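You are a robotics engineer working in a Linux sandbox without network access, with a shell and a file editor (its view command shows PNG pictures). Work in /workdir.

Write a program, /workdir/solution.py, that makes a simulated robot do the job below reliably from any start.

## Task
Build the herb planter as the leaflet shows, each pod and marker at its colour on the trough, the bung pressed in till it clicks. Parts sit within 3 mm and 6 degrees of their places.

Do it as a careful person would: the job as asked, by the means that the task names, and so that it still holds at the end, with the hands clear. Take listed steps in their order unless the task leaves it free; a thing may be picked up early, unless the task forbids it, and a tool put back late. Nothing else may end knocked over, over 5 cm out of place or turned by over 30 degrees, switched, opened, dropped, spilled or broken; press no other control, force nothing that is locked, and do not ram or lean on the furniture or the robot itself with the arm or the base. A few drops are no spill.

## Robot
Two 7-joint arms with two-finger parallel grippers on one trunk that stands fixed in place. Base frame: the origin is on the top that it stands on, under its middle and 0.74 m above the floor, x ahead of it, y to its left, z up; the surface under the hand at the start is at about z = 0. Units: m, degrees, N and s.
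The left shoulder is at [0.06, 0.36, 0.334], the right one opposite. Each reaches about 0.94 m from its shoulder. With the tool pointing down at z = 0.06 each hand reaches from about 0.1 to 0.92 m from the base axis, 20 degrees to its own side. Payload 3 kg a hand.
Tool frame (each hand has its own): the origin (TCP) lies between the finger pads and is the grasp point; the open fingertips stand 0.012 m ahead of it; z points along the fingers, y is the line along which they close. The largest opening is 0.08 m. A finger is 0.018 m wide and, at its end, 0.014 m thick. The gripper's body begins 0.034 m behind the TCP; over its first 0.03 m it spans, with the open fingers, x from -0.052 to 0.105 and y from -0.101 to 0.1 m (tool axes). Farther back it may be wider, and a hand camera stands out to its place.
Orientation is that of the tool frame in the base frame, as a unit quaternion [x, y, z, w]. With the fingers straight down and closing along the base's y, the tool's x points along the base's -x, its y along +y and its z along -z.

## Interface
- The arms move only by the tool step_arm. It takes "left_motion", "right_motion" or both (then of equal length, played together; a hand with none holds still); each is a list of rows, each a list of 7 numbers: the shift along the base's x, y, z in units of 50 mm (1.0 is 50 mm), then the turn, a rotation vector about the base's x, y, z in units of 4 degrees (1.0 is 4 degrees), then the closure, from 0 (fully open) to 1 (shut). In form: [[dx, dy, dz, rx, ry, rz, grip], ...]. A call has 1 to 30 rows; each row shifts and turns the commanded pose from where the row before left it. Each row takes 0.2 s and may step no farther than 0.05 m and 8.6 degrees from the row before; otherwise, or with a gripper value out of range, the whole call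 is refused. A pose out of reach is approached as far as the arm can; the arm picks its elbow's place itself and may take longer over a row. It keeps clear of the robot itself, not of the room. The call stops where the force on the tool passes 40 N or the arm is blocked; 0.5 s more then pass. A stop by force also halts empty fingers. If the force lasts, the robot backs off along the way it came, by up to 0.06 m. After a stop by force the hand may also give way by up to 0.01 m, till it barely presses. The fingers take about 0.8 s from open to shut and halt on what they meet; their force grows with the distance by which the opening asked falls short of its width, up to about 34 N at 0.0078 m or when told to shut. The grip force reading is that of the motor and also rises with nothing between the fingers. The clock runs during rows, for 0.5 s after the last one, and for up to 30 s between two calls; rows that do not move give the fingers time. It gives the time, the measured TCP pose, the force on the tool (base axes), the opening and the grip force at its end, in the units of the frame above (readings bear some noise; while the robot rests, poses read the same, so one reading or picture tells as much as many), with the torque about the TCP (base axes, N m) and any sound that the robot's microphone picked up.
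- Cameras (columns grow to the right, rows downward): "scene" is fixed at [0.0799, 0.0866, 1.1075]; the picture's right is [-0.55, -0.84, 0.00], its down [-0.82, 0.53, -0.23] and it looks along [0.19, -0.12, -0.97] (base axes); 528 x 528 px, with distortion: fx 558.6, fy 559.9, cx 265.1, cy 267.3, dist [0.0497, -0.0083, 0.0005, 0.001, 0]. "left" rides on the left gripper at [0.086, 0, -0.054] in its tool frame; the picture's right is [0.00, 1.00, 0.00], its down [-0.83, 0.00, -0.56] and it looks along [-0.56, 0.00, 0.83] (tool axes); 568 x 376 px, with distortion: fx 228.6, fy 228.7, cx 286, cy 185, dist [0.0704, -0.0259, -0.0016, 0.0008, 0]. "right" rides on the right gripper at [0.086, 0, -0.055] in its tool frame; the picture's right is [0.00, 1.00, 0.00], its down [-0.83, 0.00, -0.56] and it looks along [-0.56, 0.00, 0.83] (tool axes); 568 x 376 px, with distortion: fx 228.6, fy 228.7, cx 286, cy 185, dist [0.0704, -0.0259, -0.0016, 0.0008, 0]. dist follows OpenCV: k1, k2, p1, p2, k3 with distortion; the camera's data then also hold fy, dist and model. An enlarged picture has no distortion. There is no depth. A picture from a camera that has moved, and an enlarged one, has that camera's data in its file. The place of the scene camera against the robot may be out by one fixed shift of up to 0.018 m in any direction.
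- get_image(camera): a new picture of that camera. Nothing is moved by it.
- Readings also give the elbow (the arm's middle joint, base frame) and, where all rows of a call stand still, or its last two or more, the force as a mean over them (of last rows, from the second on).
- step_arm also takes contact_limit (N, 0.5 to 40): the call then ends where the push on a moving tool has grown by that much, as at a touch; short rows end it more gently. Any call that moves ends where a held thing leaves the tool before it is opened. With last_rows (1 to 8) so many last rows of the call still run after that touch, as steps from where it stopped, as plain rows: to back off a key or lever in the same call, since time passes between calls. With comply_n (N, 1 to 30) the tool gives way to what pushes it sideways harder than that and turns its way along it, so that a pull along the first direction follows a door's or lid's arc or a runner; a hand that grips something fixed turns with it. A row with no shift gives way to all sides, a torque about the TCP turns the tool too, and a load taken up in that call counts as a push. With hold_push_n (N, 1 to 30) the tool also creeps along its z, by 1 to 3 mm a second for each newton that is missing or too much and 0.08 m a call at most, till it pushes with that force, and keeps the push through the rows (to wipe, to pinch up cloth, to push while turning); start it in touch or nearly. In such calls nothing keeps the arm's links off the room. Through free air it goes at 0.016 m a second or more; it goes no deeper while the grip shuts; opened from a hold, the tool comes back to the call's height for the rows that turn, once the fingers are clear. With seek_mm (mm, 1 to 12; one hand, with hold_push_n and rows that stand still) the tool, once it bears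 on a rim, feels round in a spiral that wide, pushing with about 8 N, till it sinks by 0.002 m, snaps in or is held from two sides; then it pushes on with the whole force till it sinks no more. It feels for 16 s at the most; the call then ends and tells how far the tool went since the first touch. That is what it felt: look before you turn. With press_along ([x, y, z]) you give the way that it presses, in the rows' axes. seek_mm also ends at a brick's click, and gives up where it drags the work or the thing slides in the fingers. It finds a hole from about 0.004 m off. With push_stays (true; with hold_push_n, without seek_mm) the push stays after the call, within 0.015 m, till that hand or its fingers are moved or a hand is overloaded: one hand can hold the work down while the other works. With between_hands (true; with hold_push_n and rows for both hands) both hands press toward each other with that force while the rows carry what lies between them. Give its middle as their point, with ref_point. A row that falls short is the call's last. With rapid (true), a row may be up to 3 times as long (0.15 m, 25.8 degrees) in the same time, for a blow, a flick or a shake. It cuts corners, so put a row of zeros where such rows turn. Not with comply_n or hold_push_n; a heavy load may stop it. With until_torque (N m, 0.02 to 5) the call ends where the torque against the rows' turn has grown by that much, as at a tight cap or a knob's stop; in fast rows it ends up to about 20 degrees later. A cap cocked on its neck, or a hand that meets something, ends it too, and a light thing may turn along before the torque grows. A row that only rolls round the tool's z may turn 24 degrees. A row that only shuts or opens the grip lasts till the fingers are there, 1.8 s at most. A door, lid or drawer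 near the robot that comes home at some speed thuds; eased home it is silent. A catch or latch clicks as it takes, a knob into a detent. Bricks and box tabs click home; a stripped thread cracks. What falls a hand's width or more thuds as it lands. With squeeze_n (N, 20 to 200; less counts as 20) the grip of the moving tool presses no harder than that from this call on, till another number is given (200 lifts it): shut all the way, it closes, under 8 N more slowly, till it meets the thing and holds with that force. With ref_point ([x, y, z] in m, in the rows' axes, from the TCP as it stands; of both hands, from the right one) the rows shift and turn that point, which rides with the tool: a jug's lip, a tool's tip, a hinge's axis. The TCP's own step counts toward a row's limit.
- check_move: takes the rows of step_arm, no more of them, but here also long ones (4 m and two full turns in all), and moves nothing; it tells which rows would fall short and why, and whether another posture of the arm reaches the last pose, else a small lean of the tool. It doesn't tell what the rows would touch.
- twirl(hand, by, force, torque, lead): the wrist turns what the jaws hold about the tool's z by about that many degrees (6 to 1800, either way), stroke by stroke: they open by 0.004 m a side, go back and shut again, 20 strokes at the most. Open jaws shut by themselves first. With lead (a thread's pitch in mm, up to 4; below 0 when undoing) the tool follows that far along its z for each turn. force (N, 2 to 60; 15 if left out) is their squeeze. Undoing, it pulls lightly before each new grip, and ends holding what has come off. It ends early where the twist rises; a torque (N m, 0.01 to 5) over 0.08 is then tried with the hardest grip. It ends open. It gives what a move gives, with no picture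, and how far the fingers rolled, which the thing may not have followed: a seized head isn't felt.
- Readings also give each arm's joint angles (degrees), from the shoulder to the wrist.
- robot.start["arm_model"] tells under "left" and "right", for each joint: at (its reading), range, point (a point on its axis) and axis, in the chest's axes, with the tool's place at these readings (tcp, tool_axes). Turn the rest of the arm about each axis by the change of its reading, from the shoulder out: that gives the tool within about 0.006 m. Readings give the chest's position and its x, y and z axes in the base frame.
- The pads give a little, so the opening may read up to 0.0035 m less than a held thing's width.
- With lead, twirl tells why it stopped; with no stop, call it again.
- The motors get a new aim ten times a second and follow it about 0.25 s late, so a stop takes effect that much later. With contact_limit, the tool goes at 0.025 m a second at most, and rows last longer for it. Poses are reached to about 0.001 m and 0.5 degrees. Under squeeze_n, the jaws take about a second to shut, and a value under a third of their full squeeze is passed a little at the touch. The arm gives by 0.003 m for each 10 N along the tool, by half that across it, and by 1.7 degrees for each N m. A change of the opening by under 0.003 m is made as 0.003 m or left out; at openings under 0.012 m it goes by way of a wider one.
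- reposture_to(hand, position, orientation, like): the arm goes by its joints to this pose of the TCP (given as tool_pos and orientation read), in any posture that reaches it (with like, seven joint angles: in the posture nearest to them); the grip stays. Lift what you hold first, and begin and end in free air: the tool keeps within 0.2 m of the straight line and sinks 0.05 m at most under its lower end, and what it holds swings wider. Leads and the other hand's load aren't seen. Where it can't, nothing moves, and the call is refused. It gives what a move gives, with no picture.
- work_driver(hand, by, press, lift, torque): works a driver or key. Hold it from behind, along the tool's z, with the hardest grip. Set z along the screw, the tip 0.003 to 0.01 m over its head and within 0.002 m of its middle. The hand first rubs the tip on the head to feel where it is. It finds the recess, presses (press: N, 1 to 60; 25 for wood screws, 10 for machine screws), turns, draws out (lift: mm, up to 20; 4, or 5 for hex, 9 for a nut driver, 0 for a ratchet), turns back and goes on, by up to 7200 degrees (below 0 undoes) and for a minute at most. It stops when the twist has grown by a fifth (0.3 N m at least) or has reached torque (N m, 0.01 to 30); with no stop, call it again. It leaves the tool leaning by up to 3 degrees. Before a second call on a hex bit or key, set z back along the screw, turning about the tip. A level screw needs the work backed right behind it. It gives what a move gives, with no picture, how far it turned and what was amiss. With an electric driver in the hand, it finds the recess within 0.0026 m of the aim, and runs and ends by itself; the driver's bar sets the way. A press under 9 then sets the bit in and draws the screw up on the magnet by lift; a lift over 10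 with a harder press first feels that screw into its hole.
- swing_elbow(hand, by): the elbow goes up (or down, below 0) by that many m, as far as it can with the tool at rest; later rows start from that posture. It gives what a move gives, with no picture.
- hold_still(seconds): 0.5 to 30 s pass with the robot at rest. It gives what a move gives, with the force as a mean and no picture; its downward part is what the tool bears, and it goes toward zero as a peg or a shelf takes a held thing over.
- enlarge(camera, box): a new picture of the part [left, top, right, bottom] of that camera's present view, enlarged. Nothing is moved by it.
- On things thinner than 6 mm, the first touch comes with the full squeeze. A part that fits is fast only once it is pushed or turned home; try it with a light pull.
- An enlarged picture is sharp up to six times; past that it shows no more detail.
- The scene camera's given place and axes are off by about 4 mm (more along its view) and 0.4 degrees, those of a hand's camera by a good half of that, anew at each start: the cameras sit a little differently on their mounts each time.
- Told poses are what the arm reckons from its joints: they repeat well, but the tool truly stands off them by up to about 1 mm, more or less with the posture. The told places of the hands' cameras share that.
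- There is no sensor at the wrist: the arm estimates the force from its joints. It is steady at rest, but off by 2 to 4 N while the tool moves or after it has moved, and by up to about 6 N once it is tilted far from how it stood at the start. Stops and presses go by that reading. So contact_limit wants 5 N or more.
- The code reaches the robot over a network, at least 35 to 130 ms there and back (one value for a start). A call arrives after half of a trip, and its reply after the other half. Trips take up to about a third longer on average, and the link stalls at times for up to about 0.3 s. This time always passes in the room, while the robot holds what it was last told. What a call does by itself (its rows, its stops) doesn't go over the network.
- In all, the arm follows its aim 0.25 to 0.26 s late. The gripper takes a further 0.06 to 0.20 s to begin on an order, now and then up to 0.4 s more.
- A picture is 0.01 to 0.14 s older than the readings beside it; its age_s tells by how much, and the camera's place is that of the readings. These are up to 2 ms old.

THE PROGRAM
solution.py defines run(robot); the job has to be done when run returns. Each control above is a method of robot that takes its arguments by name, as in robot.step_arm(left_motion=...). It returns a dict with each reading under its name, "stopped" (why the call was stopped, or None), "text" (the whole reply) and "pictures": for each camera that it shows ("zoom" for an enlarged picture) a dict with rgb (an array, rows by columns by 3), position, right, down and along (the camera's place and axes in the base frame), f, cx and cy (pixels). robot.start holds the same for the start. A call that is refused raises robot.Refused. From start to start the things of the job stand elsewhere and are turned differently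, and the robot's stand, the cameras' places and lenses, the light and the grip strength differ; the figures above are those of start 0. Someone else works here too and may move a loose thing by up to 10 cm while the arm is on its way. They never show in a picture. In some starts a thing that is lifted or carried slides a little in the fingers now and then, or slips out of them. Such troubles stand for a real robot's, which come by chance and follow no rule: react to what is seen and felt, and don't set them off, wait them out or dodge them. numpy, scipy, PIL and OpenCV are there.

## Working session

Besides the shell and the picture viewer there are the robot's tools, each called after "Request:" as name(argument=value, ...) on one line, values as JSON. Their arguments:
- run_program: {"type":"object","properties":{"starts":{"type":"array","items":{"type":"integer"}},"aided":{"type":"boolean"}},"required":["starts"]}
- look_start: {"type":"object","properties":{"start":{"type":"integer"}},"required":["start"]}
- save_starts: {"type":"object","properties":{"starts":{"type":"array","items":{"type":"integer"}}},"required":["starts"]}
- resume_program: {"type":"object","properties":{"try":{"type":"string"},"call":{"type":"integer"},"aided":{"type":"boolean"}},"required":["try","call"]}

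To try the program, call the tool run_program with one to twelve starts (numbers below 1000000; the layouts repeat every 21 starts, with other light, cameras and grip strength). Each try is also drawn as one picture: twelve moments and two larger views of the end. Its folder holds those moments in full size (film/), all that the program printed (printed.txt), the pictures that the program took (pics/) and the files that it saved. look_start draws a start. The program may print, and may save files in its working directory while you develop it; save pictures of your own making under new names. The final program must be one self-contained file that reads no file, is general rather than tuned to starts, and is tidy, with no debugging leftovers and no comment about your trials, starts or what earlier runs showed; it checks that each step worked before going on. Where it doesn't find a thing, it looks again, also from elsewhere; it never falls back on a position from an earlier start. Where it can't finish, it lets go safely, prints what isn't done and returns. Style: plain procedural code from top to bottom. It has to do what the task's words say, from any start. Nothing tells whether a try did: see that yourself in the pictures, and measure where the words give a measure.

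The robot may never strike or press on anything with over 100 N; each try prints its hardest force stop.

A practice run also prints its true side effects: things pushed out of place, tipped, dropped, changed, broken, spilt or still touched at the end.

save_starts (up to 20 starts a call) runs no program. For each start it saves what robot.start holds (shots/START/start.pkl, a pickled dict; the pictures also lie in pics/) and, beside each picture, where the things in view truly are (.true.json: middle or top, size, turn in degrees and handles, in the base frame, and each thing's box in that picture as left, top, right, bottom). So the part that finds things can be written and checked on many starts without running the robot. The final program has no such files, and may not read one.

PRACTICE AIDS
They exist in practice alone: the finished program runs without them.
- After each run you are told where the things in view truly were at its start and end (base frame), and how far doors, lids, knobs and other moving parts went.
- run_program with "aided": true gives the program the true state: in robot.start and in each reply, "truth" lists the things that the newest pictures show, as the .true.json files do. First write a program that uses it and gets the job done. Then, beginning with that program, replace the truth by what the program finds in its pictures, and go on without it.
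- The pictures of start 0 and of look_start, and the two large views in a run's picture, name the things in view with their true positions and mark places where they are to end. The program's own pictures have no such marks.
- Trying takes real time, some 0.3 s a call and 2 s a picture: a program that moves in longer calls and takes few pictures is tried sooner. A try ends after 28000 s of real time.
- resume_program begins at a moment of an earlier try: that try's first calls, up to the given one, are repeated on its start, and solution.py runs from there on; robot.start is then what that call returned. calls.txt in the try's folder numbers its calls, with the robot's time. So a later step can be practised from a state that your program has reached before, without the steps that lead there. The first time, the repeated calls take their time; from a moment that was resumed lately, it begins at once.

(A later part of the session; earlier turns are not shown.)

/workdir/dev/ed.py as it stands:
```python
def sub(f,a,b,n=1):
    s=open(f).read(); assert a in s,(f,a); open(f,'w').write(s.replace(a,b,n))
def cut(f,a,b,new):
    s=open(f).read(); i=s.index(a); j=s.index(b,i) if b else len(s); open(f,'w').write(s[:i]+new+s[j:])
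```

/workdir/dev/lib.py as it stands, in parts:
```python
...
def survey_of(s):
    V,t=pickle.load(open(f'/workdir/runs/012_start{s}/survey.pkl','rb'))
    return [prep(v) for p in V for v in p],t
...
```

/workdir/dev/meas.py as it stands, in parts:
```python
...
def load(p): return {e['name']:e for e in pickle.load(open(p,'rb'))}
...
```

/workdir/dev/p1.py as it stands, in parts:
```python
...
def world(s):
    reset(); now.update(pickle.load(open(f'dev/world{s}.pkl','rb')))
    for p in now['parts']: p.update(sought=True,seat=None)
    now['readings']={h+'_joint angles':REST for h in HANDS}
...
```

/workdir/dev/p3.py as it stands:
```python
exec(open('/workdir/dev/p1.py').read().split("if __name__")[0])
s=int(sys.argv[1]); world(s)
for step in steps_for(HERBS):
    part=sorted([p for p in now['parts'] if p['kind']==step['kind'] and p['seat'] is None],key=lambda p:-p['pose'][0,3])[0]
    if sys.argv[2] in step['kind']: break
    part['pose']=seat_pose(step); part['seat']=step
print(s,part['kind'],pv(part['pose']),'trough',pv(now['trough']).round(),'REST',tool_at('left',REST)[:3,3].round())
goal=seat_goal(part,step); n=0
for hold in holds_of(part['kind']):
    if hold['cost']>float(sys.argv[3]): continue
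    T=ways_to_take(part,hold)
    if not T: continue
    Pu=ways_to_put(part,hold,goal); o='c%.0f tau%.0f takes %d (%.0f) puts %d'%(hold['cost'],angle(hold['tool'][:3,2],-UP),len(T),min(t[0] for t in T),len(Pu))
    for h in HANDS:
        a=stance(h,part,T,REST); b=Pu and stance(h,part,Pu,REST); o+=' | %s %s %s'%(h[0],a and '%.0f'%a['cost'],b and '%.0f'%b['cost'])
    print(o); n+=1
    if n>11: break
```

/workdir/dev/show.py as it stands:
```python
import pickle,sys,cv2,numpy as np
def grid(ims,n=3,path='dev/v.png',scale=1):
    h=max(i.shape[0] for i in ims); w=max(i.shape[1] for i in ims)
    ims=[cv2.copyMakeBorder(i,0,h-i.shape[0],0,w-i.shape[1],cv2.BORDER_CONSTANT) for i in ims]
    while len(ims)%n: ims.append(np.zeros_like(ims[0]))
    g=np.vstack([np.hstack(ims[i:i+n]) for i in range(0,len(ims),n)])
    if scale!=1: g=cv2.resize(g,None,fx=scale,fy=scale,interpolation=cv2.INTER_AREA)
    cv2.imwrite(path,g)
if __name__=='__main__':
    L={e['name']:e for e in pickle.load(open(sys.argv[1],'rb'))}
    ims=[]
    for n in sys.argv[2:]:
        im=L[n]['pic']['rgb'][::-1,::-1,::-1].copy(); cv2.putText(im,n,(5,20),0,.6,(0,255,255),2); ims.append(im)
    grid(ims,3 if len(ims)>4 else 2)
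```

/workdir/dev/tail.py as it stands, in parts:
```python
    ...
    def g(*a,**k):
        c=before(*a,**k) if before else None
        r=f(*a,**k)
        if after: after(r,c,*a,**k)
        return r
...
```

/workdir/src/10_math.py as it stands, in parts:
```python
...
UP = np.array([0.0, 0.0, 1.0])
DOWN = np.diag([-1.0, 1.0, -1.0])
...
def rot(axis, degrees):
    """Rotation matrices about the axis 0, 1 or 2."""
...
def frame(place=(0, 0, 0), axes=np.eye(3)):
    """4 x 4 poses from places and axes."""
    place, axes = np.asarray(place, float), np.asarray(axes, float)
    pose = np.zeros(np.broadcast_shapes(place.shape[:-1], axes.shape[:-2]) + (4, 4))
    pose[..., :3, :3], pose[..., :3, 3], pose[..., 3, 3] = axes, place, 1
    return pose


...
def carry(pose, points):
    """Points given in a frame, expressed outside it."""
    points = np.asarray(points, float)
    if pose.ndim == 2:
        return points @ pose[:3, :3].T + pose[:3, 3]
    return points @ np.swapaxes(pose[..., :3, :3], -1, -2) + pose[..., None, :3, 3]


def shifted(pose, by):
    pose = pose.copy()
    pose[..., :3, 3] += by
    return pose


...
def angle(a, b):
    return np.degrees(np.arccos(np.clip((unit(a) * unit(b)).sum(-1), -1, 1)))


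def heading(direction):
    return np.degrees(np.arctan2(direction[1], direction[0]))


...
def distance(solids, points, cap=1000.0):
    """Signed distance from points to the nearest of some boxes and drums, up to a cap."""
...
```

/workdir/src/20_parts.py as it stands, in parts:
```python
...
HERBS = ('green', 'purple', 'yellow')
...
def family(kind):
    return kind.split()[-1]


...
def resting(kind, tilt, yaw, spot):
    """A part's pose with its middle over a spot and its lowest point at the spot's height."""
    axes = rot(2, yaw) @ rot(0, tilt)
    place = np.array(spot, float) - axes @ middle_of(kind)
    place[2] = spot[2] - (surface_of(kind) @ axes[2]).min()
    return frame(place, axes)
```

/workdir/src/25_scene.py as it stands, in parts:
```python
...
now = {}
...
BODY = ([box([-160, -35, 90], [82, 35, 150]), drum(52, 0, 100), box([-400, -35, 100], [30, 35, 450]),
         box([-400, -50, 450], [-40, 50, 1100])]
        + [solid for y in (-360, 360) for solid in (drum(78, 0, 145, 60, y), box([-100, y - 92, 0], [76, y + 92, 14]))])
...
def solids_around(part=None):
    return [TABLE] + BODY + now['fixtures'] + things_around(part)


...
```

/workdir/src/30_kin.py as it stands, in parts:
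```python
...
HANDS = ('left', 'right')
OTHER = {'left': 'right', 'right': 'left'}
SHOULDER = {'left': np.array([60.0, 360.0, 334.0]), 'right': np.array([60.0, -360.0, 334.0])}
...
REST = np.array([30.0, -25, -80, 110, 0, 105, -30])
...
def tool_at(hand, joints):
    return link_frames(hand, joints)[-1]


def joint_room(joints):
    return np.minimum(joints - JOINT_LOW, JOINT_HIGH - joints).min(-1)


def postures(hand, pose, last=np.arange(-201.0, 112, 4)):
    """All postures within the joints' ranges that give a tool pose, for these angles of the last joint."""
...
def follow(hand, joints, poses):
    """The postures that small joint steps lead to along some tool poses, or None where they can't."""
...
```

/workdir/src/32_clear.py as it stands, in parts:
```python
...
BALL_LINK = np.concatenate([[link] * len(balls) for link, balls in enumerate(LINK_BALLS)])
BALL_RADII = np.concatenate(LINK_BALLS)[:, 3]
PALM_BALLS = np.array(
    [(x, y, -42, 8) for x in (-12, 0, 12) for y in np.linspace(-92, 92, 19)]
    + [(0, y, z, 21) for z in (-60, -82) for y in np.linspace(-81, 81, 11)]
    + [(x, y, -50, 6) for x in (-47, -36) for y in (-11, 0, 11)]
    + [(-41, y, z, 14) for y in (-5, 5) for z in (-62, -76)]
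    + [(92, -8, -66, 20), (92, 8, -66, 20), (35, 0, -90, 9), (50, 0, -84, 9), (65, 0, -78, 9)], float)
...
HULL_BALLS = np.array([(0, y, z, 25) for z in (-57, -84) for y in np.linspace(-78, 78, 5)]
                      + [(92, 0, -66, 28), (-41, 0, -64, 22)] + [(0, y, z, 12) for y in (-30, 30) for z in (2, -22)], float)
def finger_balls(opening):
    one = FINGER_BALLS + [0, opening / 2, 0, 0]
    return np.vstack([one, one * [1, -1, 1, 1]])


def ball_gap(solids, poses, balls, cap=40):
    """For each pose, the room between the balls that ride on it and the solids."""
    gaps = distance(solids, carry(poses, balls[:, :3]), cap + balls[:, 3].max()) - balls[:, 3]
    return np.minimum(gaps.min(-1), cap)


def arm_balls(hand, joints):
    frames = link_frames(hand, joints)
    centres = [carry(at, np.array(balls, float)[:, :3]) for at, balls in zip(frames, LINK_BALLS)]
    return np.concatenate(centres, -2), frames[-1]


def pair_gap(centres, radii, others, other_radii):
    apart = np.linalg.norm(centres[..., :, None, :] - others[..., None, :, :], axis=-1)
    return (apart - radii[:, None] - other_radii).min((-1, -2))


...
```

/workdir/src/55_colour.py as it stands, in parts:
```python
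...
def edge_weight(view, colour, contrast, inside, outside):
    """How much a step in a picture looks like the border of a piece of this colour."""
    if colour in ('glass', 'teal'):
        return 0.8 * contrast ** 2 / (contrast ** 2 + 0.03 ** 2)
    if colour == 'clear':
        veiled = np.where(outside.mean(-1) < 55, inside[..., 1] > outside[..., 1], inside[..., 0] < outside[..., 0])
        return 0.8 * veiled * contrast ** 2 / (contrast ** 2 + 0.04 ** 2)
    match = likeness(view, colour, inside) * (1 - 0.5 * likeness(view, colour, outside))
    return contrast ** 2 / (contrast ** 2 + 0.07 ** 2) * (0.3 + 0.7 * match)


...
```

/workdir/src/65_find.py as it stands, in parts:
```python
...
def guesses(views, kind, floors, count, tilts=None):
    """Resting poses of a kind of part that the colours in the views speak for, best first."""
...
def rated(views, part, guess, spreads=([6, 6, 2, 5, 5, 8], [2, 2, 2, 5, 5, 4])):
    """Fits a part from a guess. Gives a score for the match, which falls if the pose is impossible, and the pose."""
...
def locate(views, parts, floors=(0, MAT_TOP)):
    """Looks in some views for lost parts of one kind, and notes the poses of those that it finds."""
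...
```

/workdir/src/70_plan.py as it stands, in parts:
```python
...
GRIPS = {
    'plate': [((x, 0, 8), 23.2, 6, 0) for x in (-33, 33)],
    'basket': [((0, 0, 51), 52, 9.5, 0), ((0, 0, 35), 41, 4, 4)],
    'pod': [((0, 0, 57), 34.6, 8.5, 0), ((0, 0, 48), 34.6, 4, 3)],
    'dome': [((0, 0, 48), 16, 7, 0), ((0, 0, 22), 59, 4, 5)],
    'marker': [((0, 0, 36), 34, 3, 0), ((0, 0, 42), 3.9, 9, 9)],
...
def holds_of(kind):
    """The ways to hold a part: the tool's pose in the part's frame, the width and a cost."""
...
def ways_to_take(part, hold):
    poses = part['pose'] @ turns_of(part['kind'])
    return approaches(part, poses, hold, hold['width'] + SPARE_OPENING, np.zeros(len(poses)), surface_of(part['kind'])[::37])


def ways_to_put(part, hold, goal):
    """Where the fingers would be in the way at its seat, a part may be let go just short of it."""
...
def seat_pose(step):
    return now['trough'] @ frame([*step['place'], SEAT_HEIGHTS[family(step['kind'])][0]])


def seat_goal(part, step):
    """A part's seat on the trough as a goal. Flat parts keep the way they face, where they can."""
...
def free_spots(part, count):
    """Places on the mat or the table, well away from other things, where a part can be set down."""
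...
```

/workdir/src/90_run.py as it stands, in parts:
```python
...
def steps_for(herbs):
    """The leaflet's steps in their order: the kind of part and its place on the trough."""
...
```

```bash
cd /workdir && export OMP_NUM_THREADS=1 && python3 - <<'E'
exec(open('dev/ed.py').read())
sub('src/55_colour.py',"        return glass_weight(view, colour, contrast, inside, outside)\n","        return 0.8 * contrast ** 2 / (contrast ** 2 + 0.03 ** 2)\n")
E
cat > dev/q3.py <<'E'
exec(open('/workdir/dev/p1.py').read().split("if __name__")[0])
rng=np.random.default_rng(0)
for s in (0,3,5,8,11,17):
    V,t=survey_of(s); world(s); p=[p for p in now['parts'] if p['kind']=='tube'][0]; old=p['pose']; p['pose']=None
    G=[(round(g[0],2),round(rated(V,p,g[2])[0],2),g[1],round(np.linalg.norm((g[2]-old)[:2,3]))) for g in guesses(V,'tube',(0,10),6)]
    null=[rated(V,p,resting('tube',rng.choice([0,90]),rng.uniform(0,360),sp))[0] for sp in free_spots(dict(p,pose=old),6)]
    locate(V,[p]); print(s,'%.2f'%p['score'],(p['pose']-old)[:3,3],G,np.array(null))
E
python3 dev/q3.py; python3 dev/p3.py 6 bung 6;  python3 dev/p3.py 4 bung 6
```

```text
0 0.52 [-0.04  0.01  0.2 ] [(np.float32(0.64), np.float64(0.42), 0, 2), (np.float32(0.5), np.float64(0.23), 90, 68), (np.float32(0.29), np.float64(0.17), 90, 95), (np.float32(0.29), np.float64(0.2), 90, 10), (np.float32(0.24), np.float64(0.14), 90, 42), (np.float32(0.22), np.float64(0.24), 0, 27)] [0.12 0.05 0.07]
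3 0.59 [-0.04  0.04  0.16] [(np.float32(0.62), np.float64(0.49), 0, 2), (np.float32(0.5), np.float64(0.14), 90, 70), (np.float32(0.36), np.float64(0.11), 90, 53), (np.float32(0.34), np.float64(0.23), 90, 20), (np.float32(0.31), np.float64(0.11), 90, 107), (np.float32(0.29), np.float64(0.05), 90, 100)] [0.09 0.09 0.06 0.09 0.1 ]
5 0.40 [-0.05  0.57  0.19] [(np.float32(0.65), np.float64(0.33), 0, 1), (np.float32(0.5), np.float64(0.14), 90, 60), (np.float32(0.4), np.float64(0.12), 90, 11), (np.float32(0.26), np.float64(0.08), 90, 16), (np.float32(0.24), np.float64(0.21), 0, 24), (np.float32(0.23), np.float64(0.11), 0, 26)] [0.07 0.12 0.08]
8 0.45 [-0.02  0.23  0.24] [(np.float32(0.65), np.float64(0.38), 0, 3), (np.float32(0.5), np.float64(0.15), 90, 59), (np.float32(0.42), np.float64(0.12), 90, 19), (np.float32(0.29), np.float64(0.07), 90, 107), (np.float32(0.24), np.float64(0.19), 0, 31), (np.float32(0.23), np.float64(0.2), 90, 22)] [0.07 0.06 0.07 0.06 0.12 0.11]
11 0.45 [-0.18  0.12  0.16] [(np.float32(0.65), np.float64(0.36), 0, 3), (np.float32(0.51), np.float64(0.25), 90, 59), (np.float32(0.41), np.float64(0.1), 90, 83), (np.float32(0.29), np.float64(0.22), 90, 15), (np.float32(0.23), np.float64(0.23), 0, 31), (np.float32(0.14), np.float64(0.13), 0, 28)] [0.08 0.09 0.1  0.07 0.08]
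17 0.44 [-0.19  0.74  0.5 ] [(np.float32(0.64), np.float64(0.38), 0, 2), (np.float32(0.52), np.float64(0.14), 90, 62), (np.float32(0.32), np.float64(0.06), 90, 90), (np.float32(0.27), np.float64(0.08), 90, 17), (np.float32(0.25), np.float64(0.19), 0, 29), (np.float32(0.21), np.float64(0.19), 90, 32)] [0.05 0.1  0.06 0.03 0.12]
6 bung [ 164.34 -253.05    9.87    0.01   29.63] trough [ 290. -174.    0.    0.  -87.] REST [312. 698. 403.]
c3 tau0 takes 1 (6) puts 11 | l None 3 | r None 4
c4 tau0 takes 1 (6) puts 12 | l None 3 | r None 4
c2 tau0 takes 1 (6) puts 6 | l None 5 | r None 5
c1 tau8 takes 2 (5) puts 8 | l None 5 | r None 4
c2 tau8 takes 2 (4) puts 8 | l None 4 | r None 4
c0 tau8 takes 2 (5) puts 7 | l None 9 | r None 8
c3 tau8 takes 1 (6) puts 11 | l None 5 | r None 4
c4 tau8 takes 1 (6) puts 12 | l None 5 | r None 4
c2 tau8 takes 1 (6) puts 9 | l None 6 | r None 4
c3 tau8 takes 1 (4) puts 8 | l None 4 | r None 3
c4 tau8 takes 1 (4) puts 9 | l None 4 | r None 3
c2 tau8 takes 1 (4) puts 9 | l None 8 | r None 7
4 bung [ 117.77 -252.75   21.44  179.99  -57.66] trough [308. -82.   0.   0. -90.] REST [312. 698. 403.]
c2 tau135 takes 4 (6) puts 0 | l None [] | r None []
c3 tau135 takes 4 (8) puts 0 | l None [] | r None []
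c4 tau135 takes 8 (7) puts 0 | l None [] | r None []
c2 tau135 takes 4 (9) puts 0 | l None [] | r None []
c3 tau128 takes 4 (13) puts 0 | l None [] | r None []
c4 tau128 takes 4 (12) puts 0 | l None [] | r None []
c1 tau150 takes 2 (7) puts 0 | l None [] | r None []
c2 tau150 takes 3 (5) puts 0 | l None [] | r None []
c4 tau150 takes 2 (8) puts 0 | l None [] | r None []
c3 tau150 takes 3 (5) puts 0 | l None [] | r None []
c4 tau150 takes 3 (4) puts 0 | l None [] | r None []
c2 tau150 takes 3 (7) puts 0 | l None [] | r None []
```

```bash
cd /workdir && export OMP_NUM_THREADS=1 && cat > dev/p4.py <<'E'
exec(open('/workdir/dev/p1.py').read().split("if __name__")[0])
def parts_gap(hand,joints,solids,other=REST):
    centres,tools=arm_balls(hand,joints); others,ot=arm_balls(OTHER[hand],other)
    others=np.vstack([others,carry(ot,HULL_BALLS[:,:3])]); orad=np.concatenate([BALL_RADII,HULL_BALLS[:,3]+25])
    ends=np.concatenate([centres[:,BALL_LINK>2],carry(tools,HULL_BALLS[:,:3])],1); er=np.concatenate([BALL_RADII[BALL_LINK>2],HULL_BALLS[:,3]])
    mid=(BALL_LINK==1)|(BALL_LINK==2); tr=np.arange(len(BALL_LINK))<8; mv=BALL_LINK>0
    return np.array([(distance(BODY,ends,140)-er).min(-1)-16,pair_gap(ends,er,others,orad)-12,pair_gap(centres[:,mid],BALL_RADII[mid],others,orad)-27,pair_gap(ends,er,centres[:,tr],BALL_RADII[tr])-12,(distance(solids,centres[:,mv],110)-BALL_RADII[mv]).min(-1)]).T
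def upto(s,name):
    world(s)
    for step in steps_for(HERBS):
        part=sorted([p for p in now['parts'] if p['kind']==step['kind'] and p['seat'] is None],key=lambda p:-p['pose'][0,3])[0]
        if name in step['kind']: return step,part
        part['pose']=seat_pose(step); part['seat']=step
if __name__=='__main__':
    step,part=upto(int(sys.argv[1]),sys.argv[2]); S=solids_around(part); R=[]
    for hold in holds_of(part['kind']):
        if hold['cost']>float(sys.argv[3]): continue
        for w in ways_to_take(part,hold):
            for h in HANDS:
                J=postures(h,w[3],np.arange(-197.,108,6)); J=J[joint_room(J)>6]
                if not len(J): continue
                G=parts_gap(h,J,S); k=G.min(1).argmax(); tr=follow(h,J[k],[shifted(w[3],(w[2]-w[3])[:3,3]*x) for x in (1/3,2/3,1)])
                g2=parts_gap(h,tr,S).min(0) if tr is not None else np.full(5,-99)
                R.append((min(G[k].min(),g2.min()),h,'tau%.0f lean%.0f yaw%.0f zdir%.0f up%.0f'%(angle(hold['tool'][:3,2],-UP),angle(w[2][:3,2],-UP),heading(w[2][:3,0]),heading(-w[2][:3,2]),(w[3]-w[2])[2,3]),G[k].round(),g2.round(),J[k].round()))
    for h in HANDS:
        for r in sorted([r for r in R if r[1]==h],key=lambda r:-r[0])[:6]: print(*r[1:])
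E
python3 dev/p4.py 6 bung 2; echo; python3 dev/p4.py 4 bung 4
```

```text
left tau23 lean23 yaw180 zdir-0 up100 [ 21.  16. 253. 254.  48.] [ -7.  14. 222. 255.  15.] [-145.  -41. -135.  107.   -8.   49.   79.]
left tau15 lean15 yaw180 zdir-0 up100 [ 22.  12. 221. 244.  48.] [ -9.  11. 178. 244.  34.] [-124.  -31. -157.  108.    4.   46.   73.]
left tau15 lean15 yaw180 zdir-0 up100 [ 20.  12. 260. 262.  48.] [ -9.  11. 230. 264.  22.] [-149.  -44. -129.  107.  -24.   49.   91.]
left tau15 lean15 yaw180 zdir-0 up100 [ 18.  10. 244. 254.  48.] [-11.  10. 209. 256.  27.] [-142.  -38. -137.  108.  -14.   47.   85.]
left tau8 lean8 yaw180 zdir-0 up100 [ 19.   9. 214. 245.  48.] [-11.   9. 166. 246.  29.] [ 61.  30.  19. 110.  -3.  43.  79.]
left tau8 lean8 yaw180 zdir-0 up100 [ 18.   8. 177. 229.  13.] [-12.   8. 114. 228. -11.] [-80. -31. 157. 109.  26.  47.  61.]
right tau60 lean60 yaw-60 zdir120 up120 [-24. 251. 433.   2.  -8.] [-35. 260. 353.  -6. -19.] [-25.  41.  99. 168. -52. 103.  13.]

left tau158 lean23 yaw32 zdir32 up100 [  8.  19. 190. 201.  29.] [ -2.  19. 129. 202.   8.] [  85.   27.   -3.  117.   43.   33. -101.]
left tau158 lean23 yaw32 zdir32 up100 [  7.  18. 188. 201.  28.] [ -3.  18. 128. 203.   7.] [  85.   27.   -3.  117.   43.   33. -101.]
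left tau158 lean23 yaw47 zdir47 up100 [ 15.  18. 192. 192.  18.] [ -3.  18. 129. 194.   7.] [ 87.  26.  -3. 121.  46.  25. -89.]
left tau158 lean23 yaw62 zdir62 up100 [ 20.  17. 264. 244.  48.] [ -3.  18. 225. 249.   6.] [ 28.  42.  51. 123. -50.  18.  -5.]
left tau158 lean23 yaw47 zdir47 up100 [ 15.  17. 190. 192.  17.] [ -4.  17. 128. 194.   6.] [ 86.  26.  -2. 120.  46.  25. -89.]
left tau158 lean22 yaw77 zdir77 up100 [ 15.  18. 199. 189.  16.] [ -4.  18. 143. 191.  12.] [ 77.  26.  10. 127.  24.   7. -41.]
right tau128 lean52 yaw-103 zdir77 up100 [ 13. 271. 471.  16.  48.] [ -1. 279. 419.  18.  29.] [-36.  34.  92. 168. -36.  81.  25.]
right tau135 lean45 yaw-103 zdir77 up100 [ 18. 282. 554. -13.  48.] [-10. 287. 540. -15.  35.] [136. -81. -96. 167. -61. 111.  49.]
right tau135 lean45 yaw-118 zdir62 up100 [ 20. 316. 561. -15.  48.] [-16. 321. 549. -18.  24.] [-54.  83.  83. 168. -60. 109.  55.]
right tau135 lean45 yaw-118 zdir62 up100 [ 18. 317. 561. -17.  48.] [-18. 322. 549. -19.  23.] [126. -83. -98. 168. -60. 109.  55.]
right tau135 lean45 yaw-103 zdir77 up100 [ 12. 286. 556. -17.  48.] [-15. 292. 541. -20.  37.] [-45.  82.  84. 168. -61. 112.  49.]
right tau135 lean45 yaw-103 zdir77 up100 [ 11. 288. 556. -19.  48.] [-17. 293. 541. -22.  37.] [-46.  82.  84. 168. -62. 112.  49.]
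```

```bash
cd /workdir && ls -t dev/*.py | head -20; cat dev/x2.py; ls runs | tail -18; for r in 024 025; do head -c 2500 runs/${r}*/printed.txt; done
```

```text
dev/p4.py
dev/q3.py
dev/q2.py
dev/q1.py
dev/r.py
dev/p3.py
dev/p1.py
dev/p2.py
dev/resume.py
dev/ed.py
dev/d2.py
dev/s1.py
dev/x2.py
dev/tail.py
dev/x1.py
dev/lib.py
dev/e8.py
dev/ov.py
dev/f1.py
dev/m10.py

def run(robot):
    import pickle,re
    begin(robot); now['parts']=[]; now['fixtures']=[]
    out=[]
    for h,b in (('left','left'),('right','left'),('left','right')):
        travel(OTHER[h],REST); base=SHOULDER[b]*[1,1,0]; sg=1 if b=='left' else -1
        for yaw in range(0,360,45):
          for d in ((-50,-10) if h==b else (-55,-20) if h=='right' else (-10,)):
            out_=rot(2,sg*d)@[1,0,0]
            for lean in ((0,15,35) if h==b else (0,20)):
                R=turn(np.cross(-UP,-out_)*lean)@rot(2,yaw)@DOWN
                r0=360 if h==b else 330
                p=frame(base+(r0*out_ if h==b else [330,-sg*200,0])+[0,0,280],R); J=postures(h,p)
                if not len(J): continue
                J=J[np.argsort(posture_cost(h,J))[0]]
                try: note(robot.reposture_to(hand=h,position=(p[:3,3]/1000).tolist(),orientation=Rotation.from_matrix(R).as_quat().tolist(),like=J.tolist()))
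                except robot.Refused: continue
                now['aim'][h]=p
                for z in (60,160):
                    first=base+r0*out_+[0,0,z]-p[:3,3]
                    rows=[[*(first/100).tolist(),0,0,0,0]]*2+[[*(-out_*8/50).tolist(),0,0,0,0]]*28
                    t=robot.check_move(**{h+'_motion':rows})['text']
                    out.append(dict(h=h,b=b,yaw=yaw,d=d,lean=lean,z=z,J=joints_of(h),O=joints_of(OTHER[h]),p=p,rows=rows,t=t))
    pickle.dump(out,open('self.pkl','wb'))
012_start5
012_start6
012_start8
012_start9
013_start0
014_start0
015_start0
016_start0
017_start0
018_start0
019_start0
020_start0
021_start0
022_start0
023_start0
024_start0
025_start0
026_start0
Trying again: no way was found to take the yellow marker.
Trying again: no way was found to take the yellow marker.
Trying again: no way was found to take the yellow marker.
Trying again: no way was found to take the yellow marker.
Trying again: no way was found to take the yellow marker.
Trying again: no way was found to take the yellow marker.
Not done: [{'kind': 'yellow marker', 'place': (66.0, -39)}, {'kind': 'bung', 'place': (-121, -30)}, {'kind': 'tube', 'place': (121, -30)}, {'kind': 'float', 'place': (121, -30)}, {'kind': 'post', 'place': (148, 8)}, {'kind': 'post', 'place': (-148, 8)}, {'kind': 'bar', 'place': (0, 8)}]
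cpu 43
```

```bash
cd /workdir && export OMP_NUM_THREADS=1 && cat dev/s1.py; python3 dev/s1.py 2>&1 | head -70 | cut -c1-170
```

```text
exec(open('/workdir/dev/lib.py').read())
import re,collections
D=pickle.load(open('runs/024_start0/self.pkl','rb')); B=[]
C=collections.Counter()
for e in D:
    m=re.search(r'\(row (\d+): ([^;]*); short by ([\d.]+) m and ([\d.]+)',e['t'])
    rows=np.array(e['rows'])[:,:3]*50; P=e['p'][:3,3]+rows.cumsum(0)
    C[(e['h'],e['b'],m and m.group(2))]+=1
    if not m or int(m.group(1))<3 or 'meet' not in m.group(2): continue
    k=int(m.group(1))-1; end=P[k]-unit(rows[k])*1000*float(m.group(3))
    path=[frame(a+(b-a)*s,e['p'][:3,:3]) for a,b in ((e['p'][:3,3],P[1]),(P[1],end)) for s in np.linspace(.1,1,10)]
    tr=follow(e['h'],e['J'],path)
    if tr is None: continue
    q=tr[-1]; B.append(dict(e,q=q,why=m.group(2),end=end,gap=arm_gap(e['h'],q[None],ROOM[1:],e['O'])[0],hg=ball_gap(ROOM[1:],tool_at(e['h'],q),np.vstack([PALM_BALLS,finger_balls(80)]),200)))
pickle.dump(B,open('dev/bounds.pkl','wb'))
print(C)
for key in sorted({(b['h'],b['b'],b['d'],b['lean'],b['z']) for b in B}):
    S=[b for b in B if (b['h'],b['b'],b['d'],b['lean'],b['z'])==key]
    print(key,' '.join('%d:%s%.0f/%.0f/%.0f'%(b['yaw'],b['why'][-1],np.linalg.norm((b['end']-SHOULDER[b['b']])[:2]),b['gap'],b['hg']) for b in S))
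Traceback (most recent call last):
  File "/workdir/dev/s1.py", line 14, in <module>
    q=tr[-1]; B.append(dict(e,q=q,why=m.group(2),end=end,gap=arm_gap(e['h'],q[None],ROOM[1:],e['O'])[0],hg=ball_gap(ROOM[1:],tool_at(e['h'],q),np.vstack([PALM_BALLS,finge
                                                                                    ^^^^
NameError: name 'ROOM' is not defined
```

```bash
cd /workdir && export OMP_NUM_THREADS=1 && cat > dev/s2.py <<'E'
exec(open('/workdir/dev/lib.py').read())
B=pickle.load(open('dev/bounds.pkl','rb'))
groups={'palm':PALM_BALLS[:57+22],'bump':PALM_BALLS[79:89],'cam':PALM_BALLS[89:],'fing':finger_balls(80)}
for b in B:
    if b['z']!=60 and b['lean']!=35: continue
    T=tool_at(b['h'],b['q']); ax=SHOULDER[b['b']][:2]; o=[]
    for n,g in groups.items():
        P=carry(T,g[:,:3]); d=np.linalg.norm(P[:,:2]-ax,axis=1)-g[:,3]; k=d.argmin(); o.append('%s %3.0f@%3.0f'%(n,d[k],P[k,2]))
    C,_=arm_balls(b['h'],b['q']); m=BALL_LINK>2; d=np.linalg.norm(C[m,:2]-ax,axis=1)-BALL_RADII[m]; k=d.argmin()
    if b['d'] in(-10,-55): print(b['h'][0],b['b'][0],b['d'],'l%d z%d y%3d'%(b['lean'],b['z'],b['yaw']),b['why'][-14:],'tcp %3.0f'%np.linalg.norm(T[:2,3]-ax),*o,'arm %3.0f@%3.0f'%(d[k],C[m][k,2]))
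E
python3 dev/s2.py | head -70
```

```text
l l -10 l35 z60 y135 e robot's body tcp 160 palm 141@130 bump 147@127 cam 227@117 fing 131@ 75 arm 165@275
r l -55 l0 z60 y  0 e robot's body tcp 187 palm 105@102 bump 196@122 cam 126@126 fing 131@ 88 arm 109@165
r l -55 l20 z60 y  0 e robot's body tcp 166 palm 104@128 bump 191@103 cam 131@142 fing 120@ 70 arm 127@183
r l -55 l0 z60 y 45 e robot's body tcp 207 palm 106@102 bump 185@122 cam 207@150 fing 141@ 88 arm 105@165
r l -55 l20 z60 y 45 e robot's body tcp 185 palm 104@131 bump 183@113 cam 214@119 fing 130@100 arm 124@188
r l -55 l0 z60 y 90  the other arm tcp 175 palm 124@102 bump 125@110 cam 196@150 fing 138@ 88 arm 127@257
r l -55 l20 z60 y 90 e robot's body tcp 138 palm 108@119 bump 108@122 cam 188@135 fing 107@ 66 arm 130@176
r l -55 l0 z60 y135  the other arm tcp 176 palm 152@120 bump 121@122 cam 202@150 fing 164@ 73 arm 128@257
r l -55 l20 z60 y135 e robot's body tcp 141 palm 134@105 bump 107@123 cam 195@133 fing 129@ 59 arm 141@187
r l -55 l0 z60 y180 e robot's body tcp 190 palm 108@102 bump 151@122 cam 203@150 fing 134@ 88 arm 116@185
r l -55 l20 z60 y180 e robot's body tcp 166 palm 104@128 bump 147@119 cam 209@138 fing 120@ 70 arm 137@196
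r l -55 l0 z60 y225 e robot's body tcp 207 palm 106@102 bump 199@122 cam 184@126 fing 141@ 88 arm 117@185
r l -55 l20 z60 y225 e robot's body tcp 185 palm 104@131 bump 195@109 cam 185@130 fing 130@100 arm 142@199
r l -55 l0 z60 y270 e robot's body tcp 187 palm 134@102 bump 205@122 cam  97@126 fing 149@ 88 arm 133@185
r l -55 l20 z60 y270 e robot's body tcp 159 palm 125@121 bump 194@ 99 cam  96@149 fing 127@ 66 arm 149@190
r l -55 l20 z60 y315 e robot's body tcp 182 palm 174@105 bump 225@ 96 cam  98@153 fing 169@ 59 arm 182@187
l r -10 l0 z60 y  0 e robot's body tcp 216 palm 192@120 bump 242@122 cam 104@126 fing 202@ 73 arm 168@257
l r -10 l20 z60 y  0 e robot's body tcp 186 palm 178@105 bump 229@ 96 cam 102@153 fing 173@ 59 arm 186@187
l r -10 l0 z60 y 45  the other arm tcp 249 palm 191@102 bump 267@122 cam 155@126 fing 209@ 88 arm 195@165
l r -10 l20 z60 y 45  the other arm tcp 186 palm 149@121 bump 221@ 99 cam 121@149 fing 153@ 66 arm 173@176
l r -10 l0 z60 y 90 e robot's body tcp 204 palm 103@102 bump 196@122 cam 181@126 fing 138@ 88 arm 102@165
l r -10 l20 z60 y 90 e robot's body tcp 183 palm 102@131 bump 193@109 cam 184@130 fing 128@100 arm 122@188
l r -10 l0 z60 y135  the other arm tcp 186 palm 104@102 bump 147@122 cam 199@150 fing 131@ 88 arm 109@165
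l r -10 l20 z60 y135 e robot's body tcp 161 palm  99@128 bump 142@119 cam 204@138 fing 115@ 70 arm 123@183
l r -10 l0 z60 y180  the other arm tcp 185 palm 161@120 bump 130@122 cam 211@150 fing 172@ 73 arm 137@257
l r -10 l20 z60 y180 e robot's body tcp 138 palm 131@105 bump 104@123 cam 192@133 fing 127@ 59 arm 138@187
l r -10 l0 z60 y225  the other arm tcp 184 palm 131@102 bump 134@110 cam 205@150 fing 146@ 88 arm 130@185
l r -10 l20 z60 y225 e robot's body tcp 137 palm 107@119 bump 107@122 cam 187@135 fing 106@ 66 arm 128@190
l r -10 l0 z60 y270 e robot's body tcp 208 palm 107@102 bump 186@122 cam 208@150 fing 142@ 88 arm 118@185
l r -10 l20 z60 y270 e robot's body tcp 186 palm 105@131 bump 184@113 cam 215@119 fing 131@100 arm 143@199
l r -10 l0 z60 y315  the other arm tcp 181 palm 100@102 bump 190@122 cam 121@126 fing 126@ 88 arm 107@185
l r -10 l20 z60 y315 e robot's body tcp 162 palm 100@128 bump 187@103 cam 127@142 fing 116@ 70 arm 133@196
```

```bash
cd /workdir && export OMP_NUM_THREADS=1 && cat > dev/p5.py <<'E'
exec(open('/workdir/dev/p4.py').read().split("if __name__=='__main__':\n    step")[0])
s=int(sys.argv[1]); name=sys.argv[2]
for early in (0,1):
    step,part=upto(s,name)
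    if early: world(s); part=[p for p in now['parts'] if name in p['kind']][0]
    S=solids_around(part); kind=part['kind']; R=[]
    if early: print([ (p['kind'],p['pose'][:2,3].round()) for p in now['parts'] if np.linalg.norm((p['pose']-part['pose'])[:2,3])<200])
    point,width=GRIPS[family(kind)][0][:2]; c=carry(part['pose'],point)
    balls=np.vstack([PALM_BALLS,finger_balls(width+7)])
    for roll in (0,-12,12,-24,24):
      for ahead in (8,11,14):
        A=np.array([rot(2,y)@rot(0,roll)@rot(1,t)@DOWN for y in np.arange(0,360,7.5) for t in np.arange(-60,61,7.5)])
        T=frame(c-A@[0,0,ahead],A)
        g=ball_gap(S,T,balls,10); b=ball_gap(BODY,T,HULL_BALLS,80)-16
        for t,gg,bb in zip(T,g,b):
            if gg>1.5 and bb>8:
                for h in HANDS:
                    J=postures(h,t,np.arange(-197.,108,6)); J=J[joint_room(J)>6]
                    if len(J):
                        G=parts_gap(h,J,S); k=G.min(1).argmax(); R.append((min(G[k].min(),gg+8),h,'roll%d ahead%d lean%.0f yaw%.0f from%.0f g%.0f'%(roll,ahead,angle(t[:3,2],-UP),heading(t[:3,0]),heading(-t[:3,2]),gg),G[k].round(),J[k].round()))
    print('early',early,len(R),sum(r[0]>10 for r in R))
    for h in HANDS:
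        for r in sorted([r for r in R if r[1]==h],key=lambda r:-r[0])[:4]: print(*r[1:])
E
python3 dev/p5.py 6 bung & python3 dev/p5.py 4 bung > dev/o1.txt; wait; cat dev/o1.txt
```

```text
early 0 57 28
left roll24 ahead14 lean38 yaw69 from118 g7 [ 18.  44. 331. 239.  34.] [   8.   88.   71.  123. -139.   65.   43.]
left roll24 ahead14 lean32 yaw58 from112 g7 [ 16.  42. 337. 246.  32.] [   8.   89.   72.  121. -131.   62.   25.]
left roll24 ahead14 lean38 yaw77 from125 g8 [ 14.  40. 319. 239.  31.] [  10.   90.   73.  123. -139.   72.   49.]
left roll24 ahead11 lean38 yaw77 from125 g6 [ 13.  40. 318. 240.  30.] [  10.   90.   72.  123. -139.   72.   49.]
right roll-24 ahead14 lean25 yaw-176 from80 g4 [ 13. 351. 272.  37.  22.] [  94.   34.  -39.  152. -155.  -26. -155.]
right roll-12 ahead14 lean19 yaw177 from38 g7 [ 11. 425. 347.  33.  29.] [  76.   30.  -43.  158. -134.  -27. -191.]
right roll-12 ahead11 lean19 yaw177 from38 g6 [ 10. 425. 348.  32.  26.] [  75.   30.  -42.  158. -134.  -26. -191.]
right roll-24 ahead14 lean44 yaw-152 from73 g2 [ 13. 290. 305.  33.  16.] [121.  21. -51. 168.  15.  44.  13.]
[('plate', array([ 157., -112.])), ('bung', array([ 164., -253.])), ('basket', array([ 186., -357.]))]
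early 1 73 37
left roll12 ahead14 lean25 yaw78 from109 g8 [ 16.  41. 162. 256.  21.] [ 83.  39. -10. 119. -59.  -5.  37.]
left roll12 ahead14 lean25 yaw70 from102 g8 [ 18.  42. 165. 232.  20.] [ 82.  38.  -6. 124. -30.  -8.   1.]
left roll12 ahead14 lean25 yaw63 from94 g7 [ 20.  44. 169. 215.  34.] [ 74.  38.   4. 125.  -9.  -9. -29.]
left roll12 ahead14 lean25 yaw85 from117 g8 [ 15.  39. 158. 259.  18.] [ 85.  39. -11. 118. -64.  -1.  49.]
right roll12 ahead14 lean25 yaw63 from94 g7 [ 20. 287. 254.  44.  36.] [ 72.  28.   0. 153. 156. -24.  31.]
right roll12 ahead11 lean25 yaw63 from94 g5 [ 19. 287. 253.  44.  36.] [ 72.  29.  -0. 153. 156. -23.  31.]
right roll-24 ahead14 lean25 yaw-176 from80 g4 [ 13. 351. 272.  37.  45.] [  94.   34.  -39.  152. -155.  -26. -155.]
right roll-12 ahead14 lean19 yaw177 from38 g7 [ 11. 425. 347.  33.  46.] [  76.   30.  -43.  158. -134.  -27. -191.]
early 0 0 0
[('plate', array([194., -82.])), ('bung', array([ 118., -253.])), ('dome', array([ 162., -441.])), ('basket', array([ 220., -326.]))]
early 1 0 0
```

```bash
cd /workdir && export OMP_NUM_THREADS=1 && sed -i 's/if n>11: break/if n>int((sys.argv+[11])[4]): break/' dev/p3.py && python3 dev/p3.py 6 'yellow marker' 0 40; python3 - <<'E'
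exec(open('/workdir/dev/p4.py').read().split("if __name__=='__main__':\n    step")[0])
step,part=upto(6,'yellow marker'); print([ (p['kind'],p['pose'][:2,3].round()) for p in now['parts'] if np.linalg.norm((p['pose']-part['pose'])[:2,3])<200])
H=[h for h in holds_of(part['kind']) if h['width']<6]; print(len(H))
goal=seat_goal(part,step); S=solids_around(part)
for h in H:
    tau=angle(h['tool'][:3,2],-UP)
    if tau<50 and h['cost']<=9.01:
        b=np.vstack([PALM_BALLS,finger_balls(4.5)]); b2=np.vstack([PALM_BALLS,finger_balls(14)])
        print('%.0f %.0f'%(tau,heading(h['tool'][:3,0])),h['tool'][:3,3],'put',ball_gap(S,goal['poses']@h['tool'],b,20),len(ways_to_put(part,h,goal)),'take',ball_gap(S,part['pose']@h['tool'],b2,20).round(1),len(ways_to_take(part,h)))
E
```

```text
6 yellow marker [167.33 110.78  11.33   0.09 -86.72] trough [ 290. -174.    0.    0.  -87.] REST [312. 698. 403.]
c0 tau45 takes 1 (8) puts 1 | l None None | r None None
c0 tau38 takes 1 (6) puts 1 | l None None | r None None
c0 tau30 takes 1 (5) puts 1 | l None None | r None None
c0 tau23 takes 1 (7) puts 1 | l None 13 | r None None
c0 tau23 takes 1 (7) puts 1 | l None 13 | r None None
c0 tau30 takes 1 (5) puts 1 | l None None | r None None
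c0 tau38 takes 1 (6) puts 1 | l None None | r None None
c0 tau45 takes 1 (8) puts 1 | l None None | r None None
[('post', array([345., 184.])), ('post', array([347., 119.])), ('float', array([245., 179.])), ('tube', array([180., 175.])), ('yellow marker', array([167., 111.]))]
824
45 180 [-6.36  0.   48.36] put [-13.95  -0.64] 0 take -14.0 0
38 180 [-5.48  0.   49.14] put [-13.95  -1.12] 0 take -6.0 0
30 180 [-4.5   0.   49.79] put [-7.62 -1.63] 0 take 2.0 0
23 180 [-3.44  0.   50.31] put [-1.26 -1.26] 0 take 10.6 1
15 180 [-2.33  0.   50.69] put [-0.97 -0.97] 0 take 16.4 1
8 180 [-1.17  0.   50.92] put [-0.59 -0.59] 0 take 15.6 1
0 180 [ 0.  0. 51.] put [0.01 0.01] 0 take 19.4 1
8 180 [ 1.17  0.   50.92] put [-0.59 -0.59] 0 take 20.0 1
15 180 [ 2.33  0.   50.69] put [-0.97 -0.97] 0 take 20.0 1
23 180 [ 3.44  0.   50.31] put [-1.26 -1.26] 0 take 16.0 1
30 180 [ 4.5   0.   49.79] put [-1.63 -1.63] 0 take 5.8 1
38 180 [ 5.48  0.   49.14] put [-1.12 -1.12] 0 take -3.3 0
45 180 [ 6.36  0.   48.36] put [-0.64 -4.27] 0 take -10.2 0
45 -0 [ 6.36 -0.   48.36] put [ -0.64 -13.95] 0 take -10.2 0
38 -0 [ 5.48 -0.   49.14] put [ -1.12 -13.95] 0 take -3.3 0
30 -0 [ 4.5  -0.   49.79] put [-1.63 -7.62] 0 take 5.8 1
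23 -0 [ 3.44 -0.   50.31] put [-1.26 -1.26] 0 take 16.0 1
15 -0 [ 2.33 -0.   50.69] put [-0.97 -0.97] 0 take 20.0 1
8 -0 [ 1.17 -0.   50.92] put [-0.59 -0.59] 0 take 20.0 1
0 -0 [ 0.  0. 51.] put [0.01 0.01] 0 take 13.7 1
8 -0 [-1.17  0.   50.92] put [-0.59 -0.59] 0 take 5.5 1
15 -0 [-2.33  0.   50.69] put [-0.97 -0.97] 0 take -2.3 0
23 -0 [-3.44  0.   50.31] put [-1.26 -1.26] 0 take -10.2 0
30 -0 [-4.5   0.   49.79] put [-1.63 -1.63] 0 take -10.5 0
38 -0 [-5.48  0.   49.14] put [-1.12 -1.12] 0 take -10.7 0
45 -0 [-6.36  0.   48.36] put [-4.27 -0.64] 0 take -14.0 0
```

```bash
cd /workdir && export OMP_NUM_THREADS=1 && python3 dev/p4.py 6 'yellow marker' 2;  python3 dev/p4.py 6 'yellow marker' 9 | head -3; cat dev/pa.txt dev/pb.txt | grep marker | cut -c1-110
```

```text
left tau15 lean15 yaw-177 zdir-177 up85 [-37. 175. 309.  56. -21.] [-31. 178. 261.  66. -15.] [ -19.  -26.   89.  152. -152.  -26. -131.]
left tau15 lean15 yaw3 zdir-177 up85 [-37. 175. 309.  53. -21.] [-31. 178. 261.  69. -15.] [ -19.  -26.   89.  152. -152.  -26.   49.]
left tau23 lean22 yaw-177 zdir-177 up85 [-55. 211. 303.  60. -39.] [-61. 211. 234.  82. -45.] [145.  11. -52. 153. 147. -27. -53.]
left tau23 lean22 yaw3 zdir-177 up85 [-57. 167. 299.  52. -41.] [-65. 170. 244.  67. -49.] [ -15.  -34.   90.  153. -153.  -26.   55.]
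left tau38 lean37 yaw-177 zdir-177 up85 [-66. 220. 292.  53. -50.] [-66. 227. 253.  65. -50.] [-19. -28. 122. 152. 152. -27. -47.]
left tau38 lean37 yaw-177 zdir-177 up85 [-66. 221. 292.  54. -50.] [-66. 228. 254.  66. -50.] [-19. -28. 122. 152. 153. -27. -47.]
right tau15 lean15 yaw3 zdir-177 up85 [  5.  78. 340. 128.  21.] [ 11.  82. 303. 130.  27.] [  4.  38.  77. 137. -71.  56. -53.]
right tau23 lean22 yaw3 zdir-177 up85 [ -4.  74. 331. 125.  12.] [  1.  79. 295. 128.  17.] [  5.  41.  79. 137. -78.  64. -47.]
right tau23 lean22 yaw3 zdir-177 up85 [ -5.  73. 333. 124.  11.] [ -0.  77. 296. 127.  16.] [  4.  42.  80. 137. -79.  65. -47.]
right tau23 lean22 yaw3 zdir-177 up85 [ -8.  72. 325. 125.   8.] [ -3.  78. 287. 128.  13.] [  7.  38.  77. 137. -76.  61. -47.]
right tau30 lean30 yaw3 zdir-177 up85 [-22.  69. 314. 123.  -6.] [-18.  76. 278. 128.  -2.] [  8.  46.  80. 137. -86.  74. -41.]
right tau30 lean30 yaw3 zdir-177 up85 [-24.  71. 301. 129.  -8.] [-16.  77. 255. 134.  -0.] [ 23.  20.  61. 138. -69.  51. -47.]
left tau8 lean7 yaw93 zdir-86 up85 [ 42. 287. 566.  61.  48.] [ 19. 284. 552.  60.  43.] [-48.  74. 100. 167. -73.  83.  31.]
left tau8 lean7 yaw-87 zdir-86 up85 [ 42. 267. 566.  61.  48.] [ 19. 278. 552.  60.  42.] [ -48.   74.  100.  167.  -73.   83. -149.]
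left tau15 lean15 yaw-87 zdir-86 up85 [ 34. 257. 473.  86.  48.] [  7. 254. 366.  75.  28.] [ -78.   23.  142.  168.  -25.   48. -179.]
0 green marker t0 r c15 lean7 yaw-177 tau8 up85 | put c3 lean7 yaw-177 z56.2 up70  0.7s
0 purple marker t0 r c18 lean0 yaw-177 tau0 up100 | put c3 lean0 yaw-177 z56.2 up70  0.6s
0 yellow marker t0 r c28 lean22 yaw3 tau23 up85 | put c12 lean22 yaw3 z56.2 up70  0.7s
1 green marker t0 r c14 lean7 yaw-178 tau8 up85 | put c3 lean7 yaw-178 z56.0 up70  0.4s
1 purple marker t0 l c17 lean0 yaw-178 tau0 up100 | put c4 lean0 yaw-178 z55.8 up70  0.4s
1 yellow marker t0 r c26 lean22 yaw2 tau23 up85 | put c11 lean22 yaw2 z55.5 up70  0.6s
3 green marker t0 r c17 lean7 yaw-179 tau8 up85 | put c4 lean7 yaw-179 z56.5 up70  0.6s
3 purple marker t0 r c20 lean0 yaw-179 tau0 up100 | put c4 lean0 yaw-179 z56.3 up70  0.4s
3 yellow marker t0 r c30 lean15 yaw2 tau15 up85 | put c8 lean15 yaw1 z56.1 up70  3.0s
4 green marker t0 r c15 lean7 yaw-180 tau8 up100 | put c3 lean7 yaw-180 z55.8 up70  0.4s
4 purple marker t0 r c19 lean0 yaw-180 tau0 up100 | put c6 lean0 yaw-180 z56.1 up70  0.7s
4 yellow marker t0 r c39 lean15 yaw1 tau15 up100 | put c16 lean15 yaw0 z56.3 up70  3.3s
5 green marker t0 r c15 lean7 yaw-177 tau8 up85 | put c3 lean7 yaw-177 z56.3 up70  0.4s
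5 purple marker t0 r c19 lean0 yaw-177 tau0 up100 | put c5 lean0 yaw-177 z56.2 up70  0.4s
5 yellow marker t0 r c26 lean22 yaw3 tau23 up85 | put c11 lean22 yaw3 z56.1 up70  0.5s
6 green marker t0 r c34 lean0 yaw3 tau0 up85 | put c18 lean0 yaw-177 z56.3 up70  0.6s
6 purple marker t0 l c20 lean0 yaw-177 tau0 up100 | put c5 lean0 yaw-177 z56.2 up70  1.0s
6 NONE no way was found to take the yellow marker
8 green marker t0 r c17 lean7 yaw-177 tau8 up85 | put c5 lean7 yaw-177 z56.6 up70  0.7s
8 purple marker t0 r c17 lean0 yaw-177 tau0 up100 | put c2 lean0 yaw-177 z56.7 up70  0.6s
8 yellow marker t0 r c30 lean15 yaw3 tau15 up85 | put c11 lean15 yaw3 z56.8 up70  0.7s
9 green marker t0 r c16 lean7 yaw-179 tau8 up100 | put c6 lean7 yaw-179 z55.7 up70  0.4s
9 purple marker t0 l c16 lean0 yaw-179 tau0 up100 | put c5 lean0 yaw-179 z55.9 up70  0.5s
9 yellow marker t0 r c27 lean22 yaw1 tau23 up100 | put c13 lean22 yaw1 z56.2 up70  0.5s
11 green marker t0 r c15 lean7 yaw-178 tau8 up100 | put c4 lean7 yaw-178 z56.1 up70  0.4s
11 purple marker t0 l c17 lean0 yaw-178 tau0 up100 | put c4 lean0 yaw-178 z56.2 up70  0.5s
11 yellow marker t0 r c26 lean22 yaw3 tau23 up100 | put c12 lean22 yaw2 z56.3 up70  0.5s
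12 green marker t0 r c18 lean7 yaw-180 tau8 up100 | put c6 lean8 yaw-180 z55.5 up70  0.5s
12 purple marker t0 l c20 lean0 yaw-180 tau0 up100 | put c4 lean0 yaw-180 z55.4 up70  0.7s
12 yellow marker t0 l c32 lean15 yaw-179 tau15 up100 | put c9 lean15 yaw-180 z55.3 up70  0.6s
14 green marker t0 r c14 lean7 yaw-179 tau8 up85 | put c3 lean7 yaw-179 z56.9 up70  0.4s
14 purple marker t0 l c16 lean0 yaw-179 tau0 up100 | put c4 lean0 yaw-179 z57.1 up70  0.4s
14 yellow marker t0 r c25 lean22 yaw1 tau23 up85 | put c11 lean22 yaw1 z57.2 up70  0.5s
17 green marker t0 r c15 lean7 yaw179 tau8 up100 | put c4 lean7 yaw179 z56.3 up70  0.4s
17 purple marker t0 l c16 lean0 yaw179 tau0 up100 | put c4 lean0 yaw179 z56.4 up70  0.5s
17 yellow marker t0 r c26 lean22 yaw-1 tau23 up100 | put c12 lean22 yaw-1 z56.5 up70  0.5s
```

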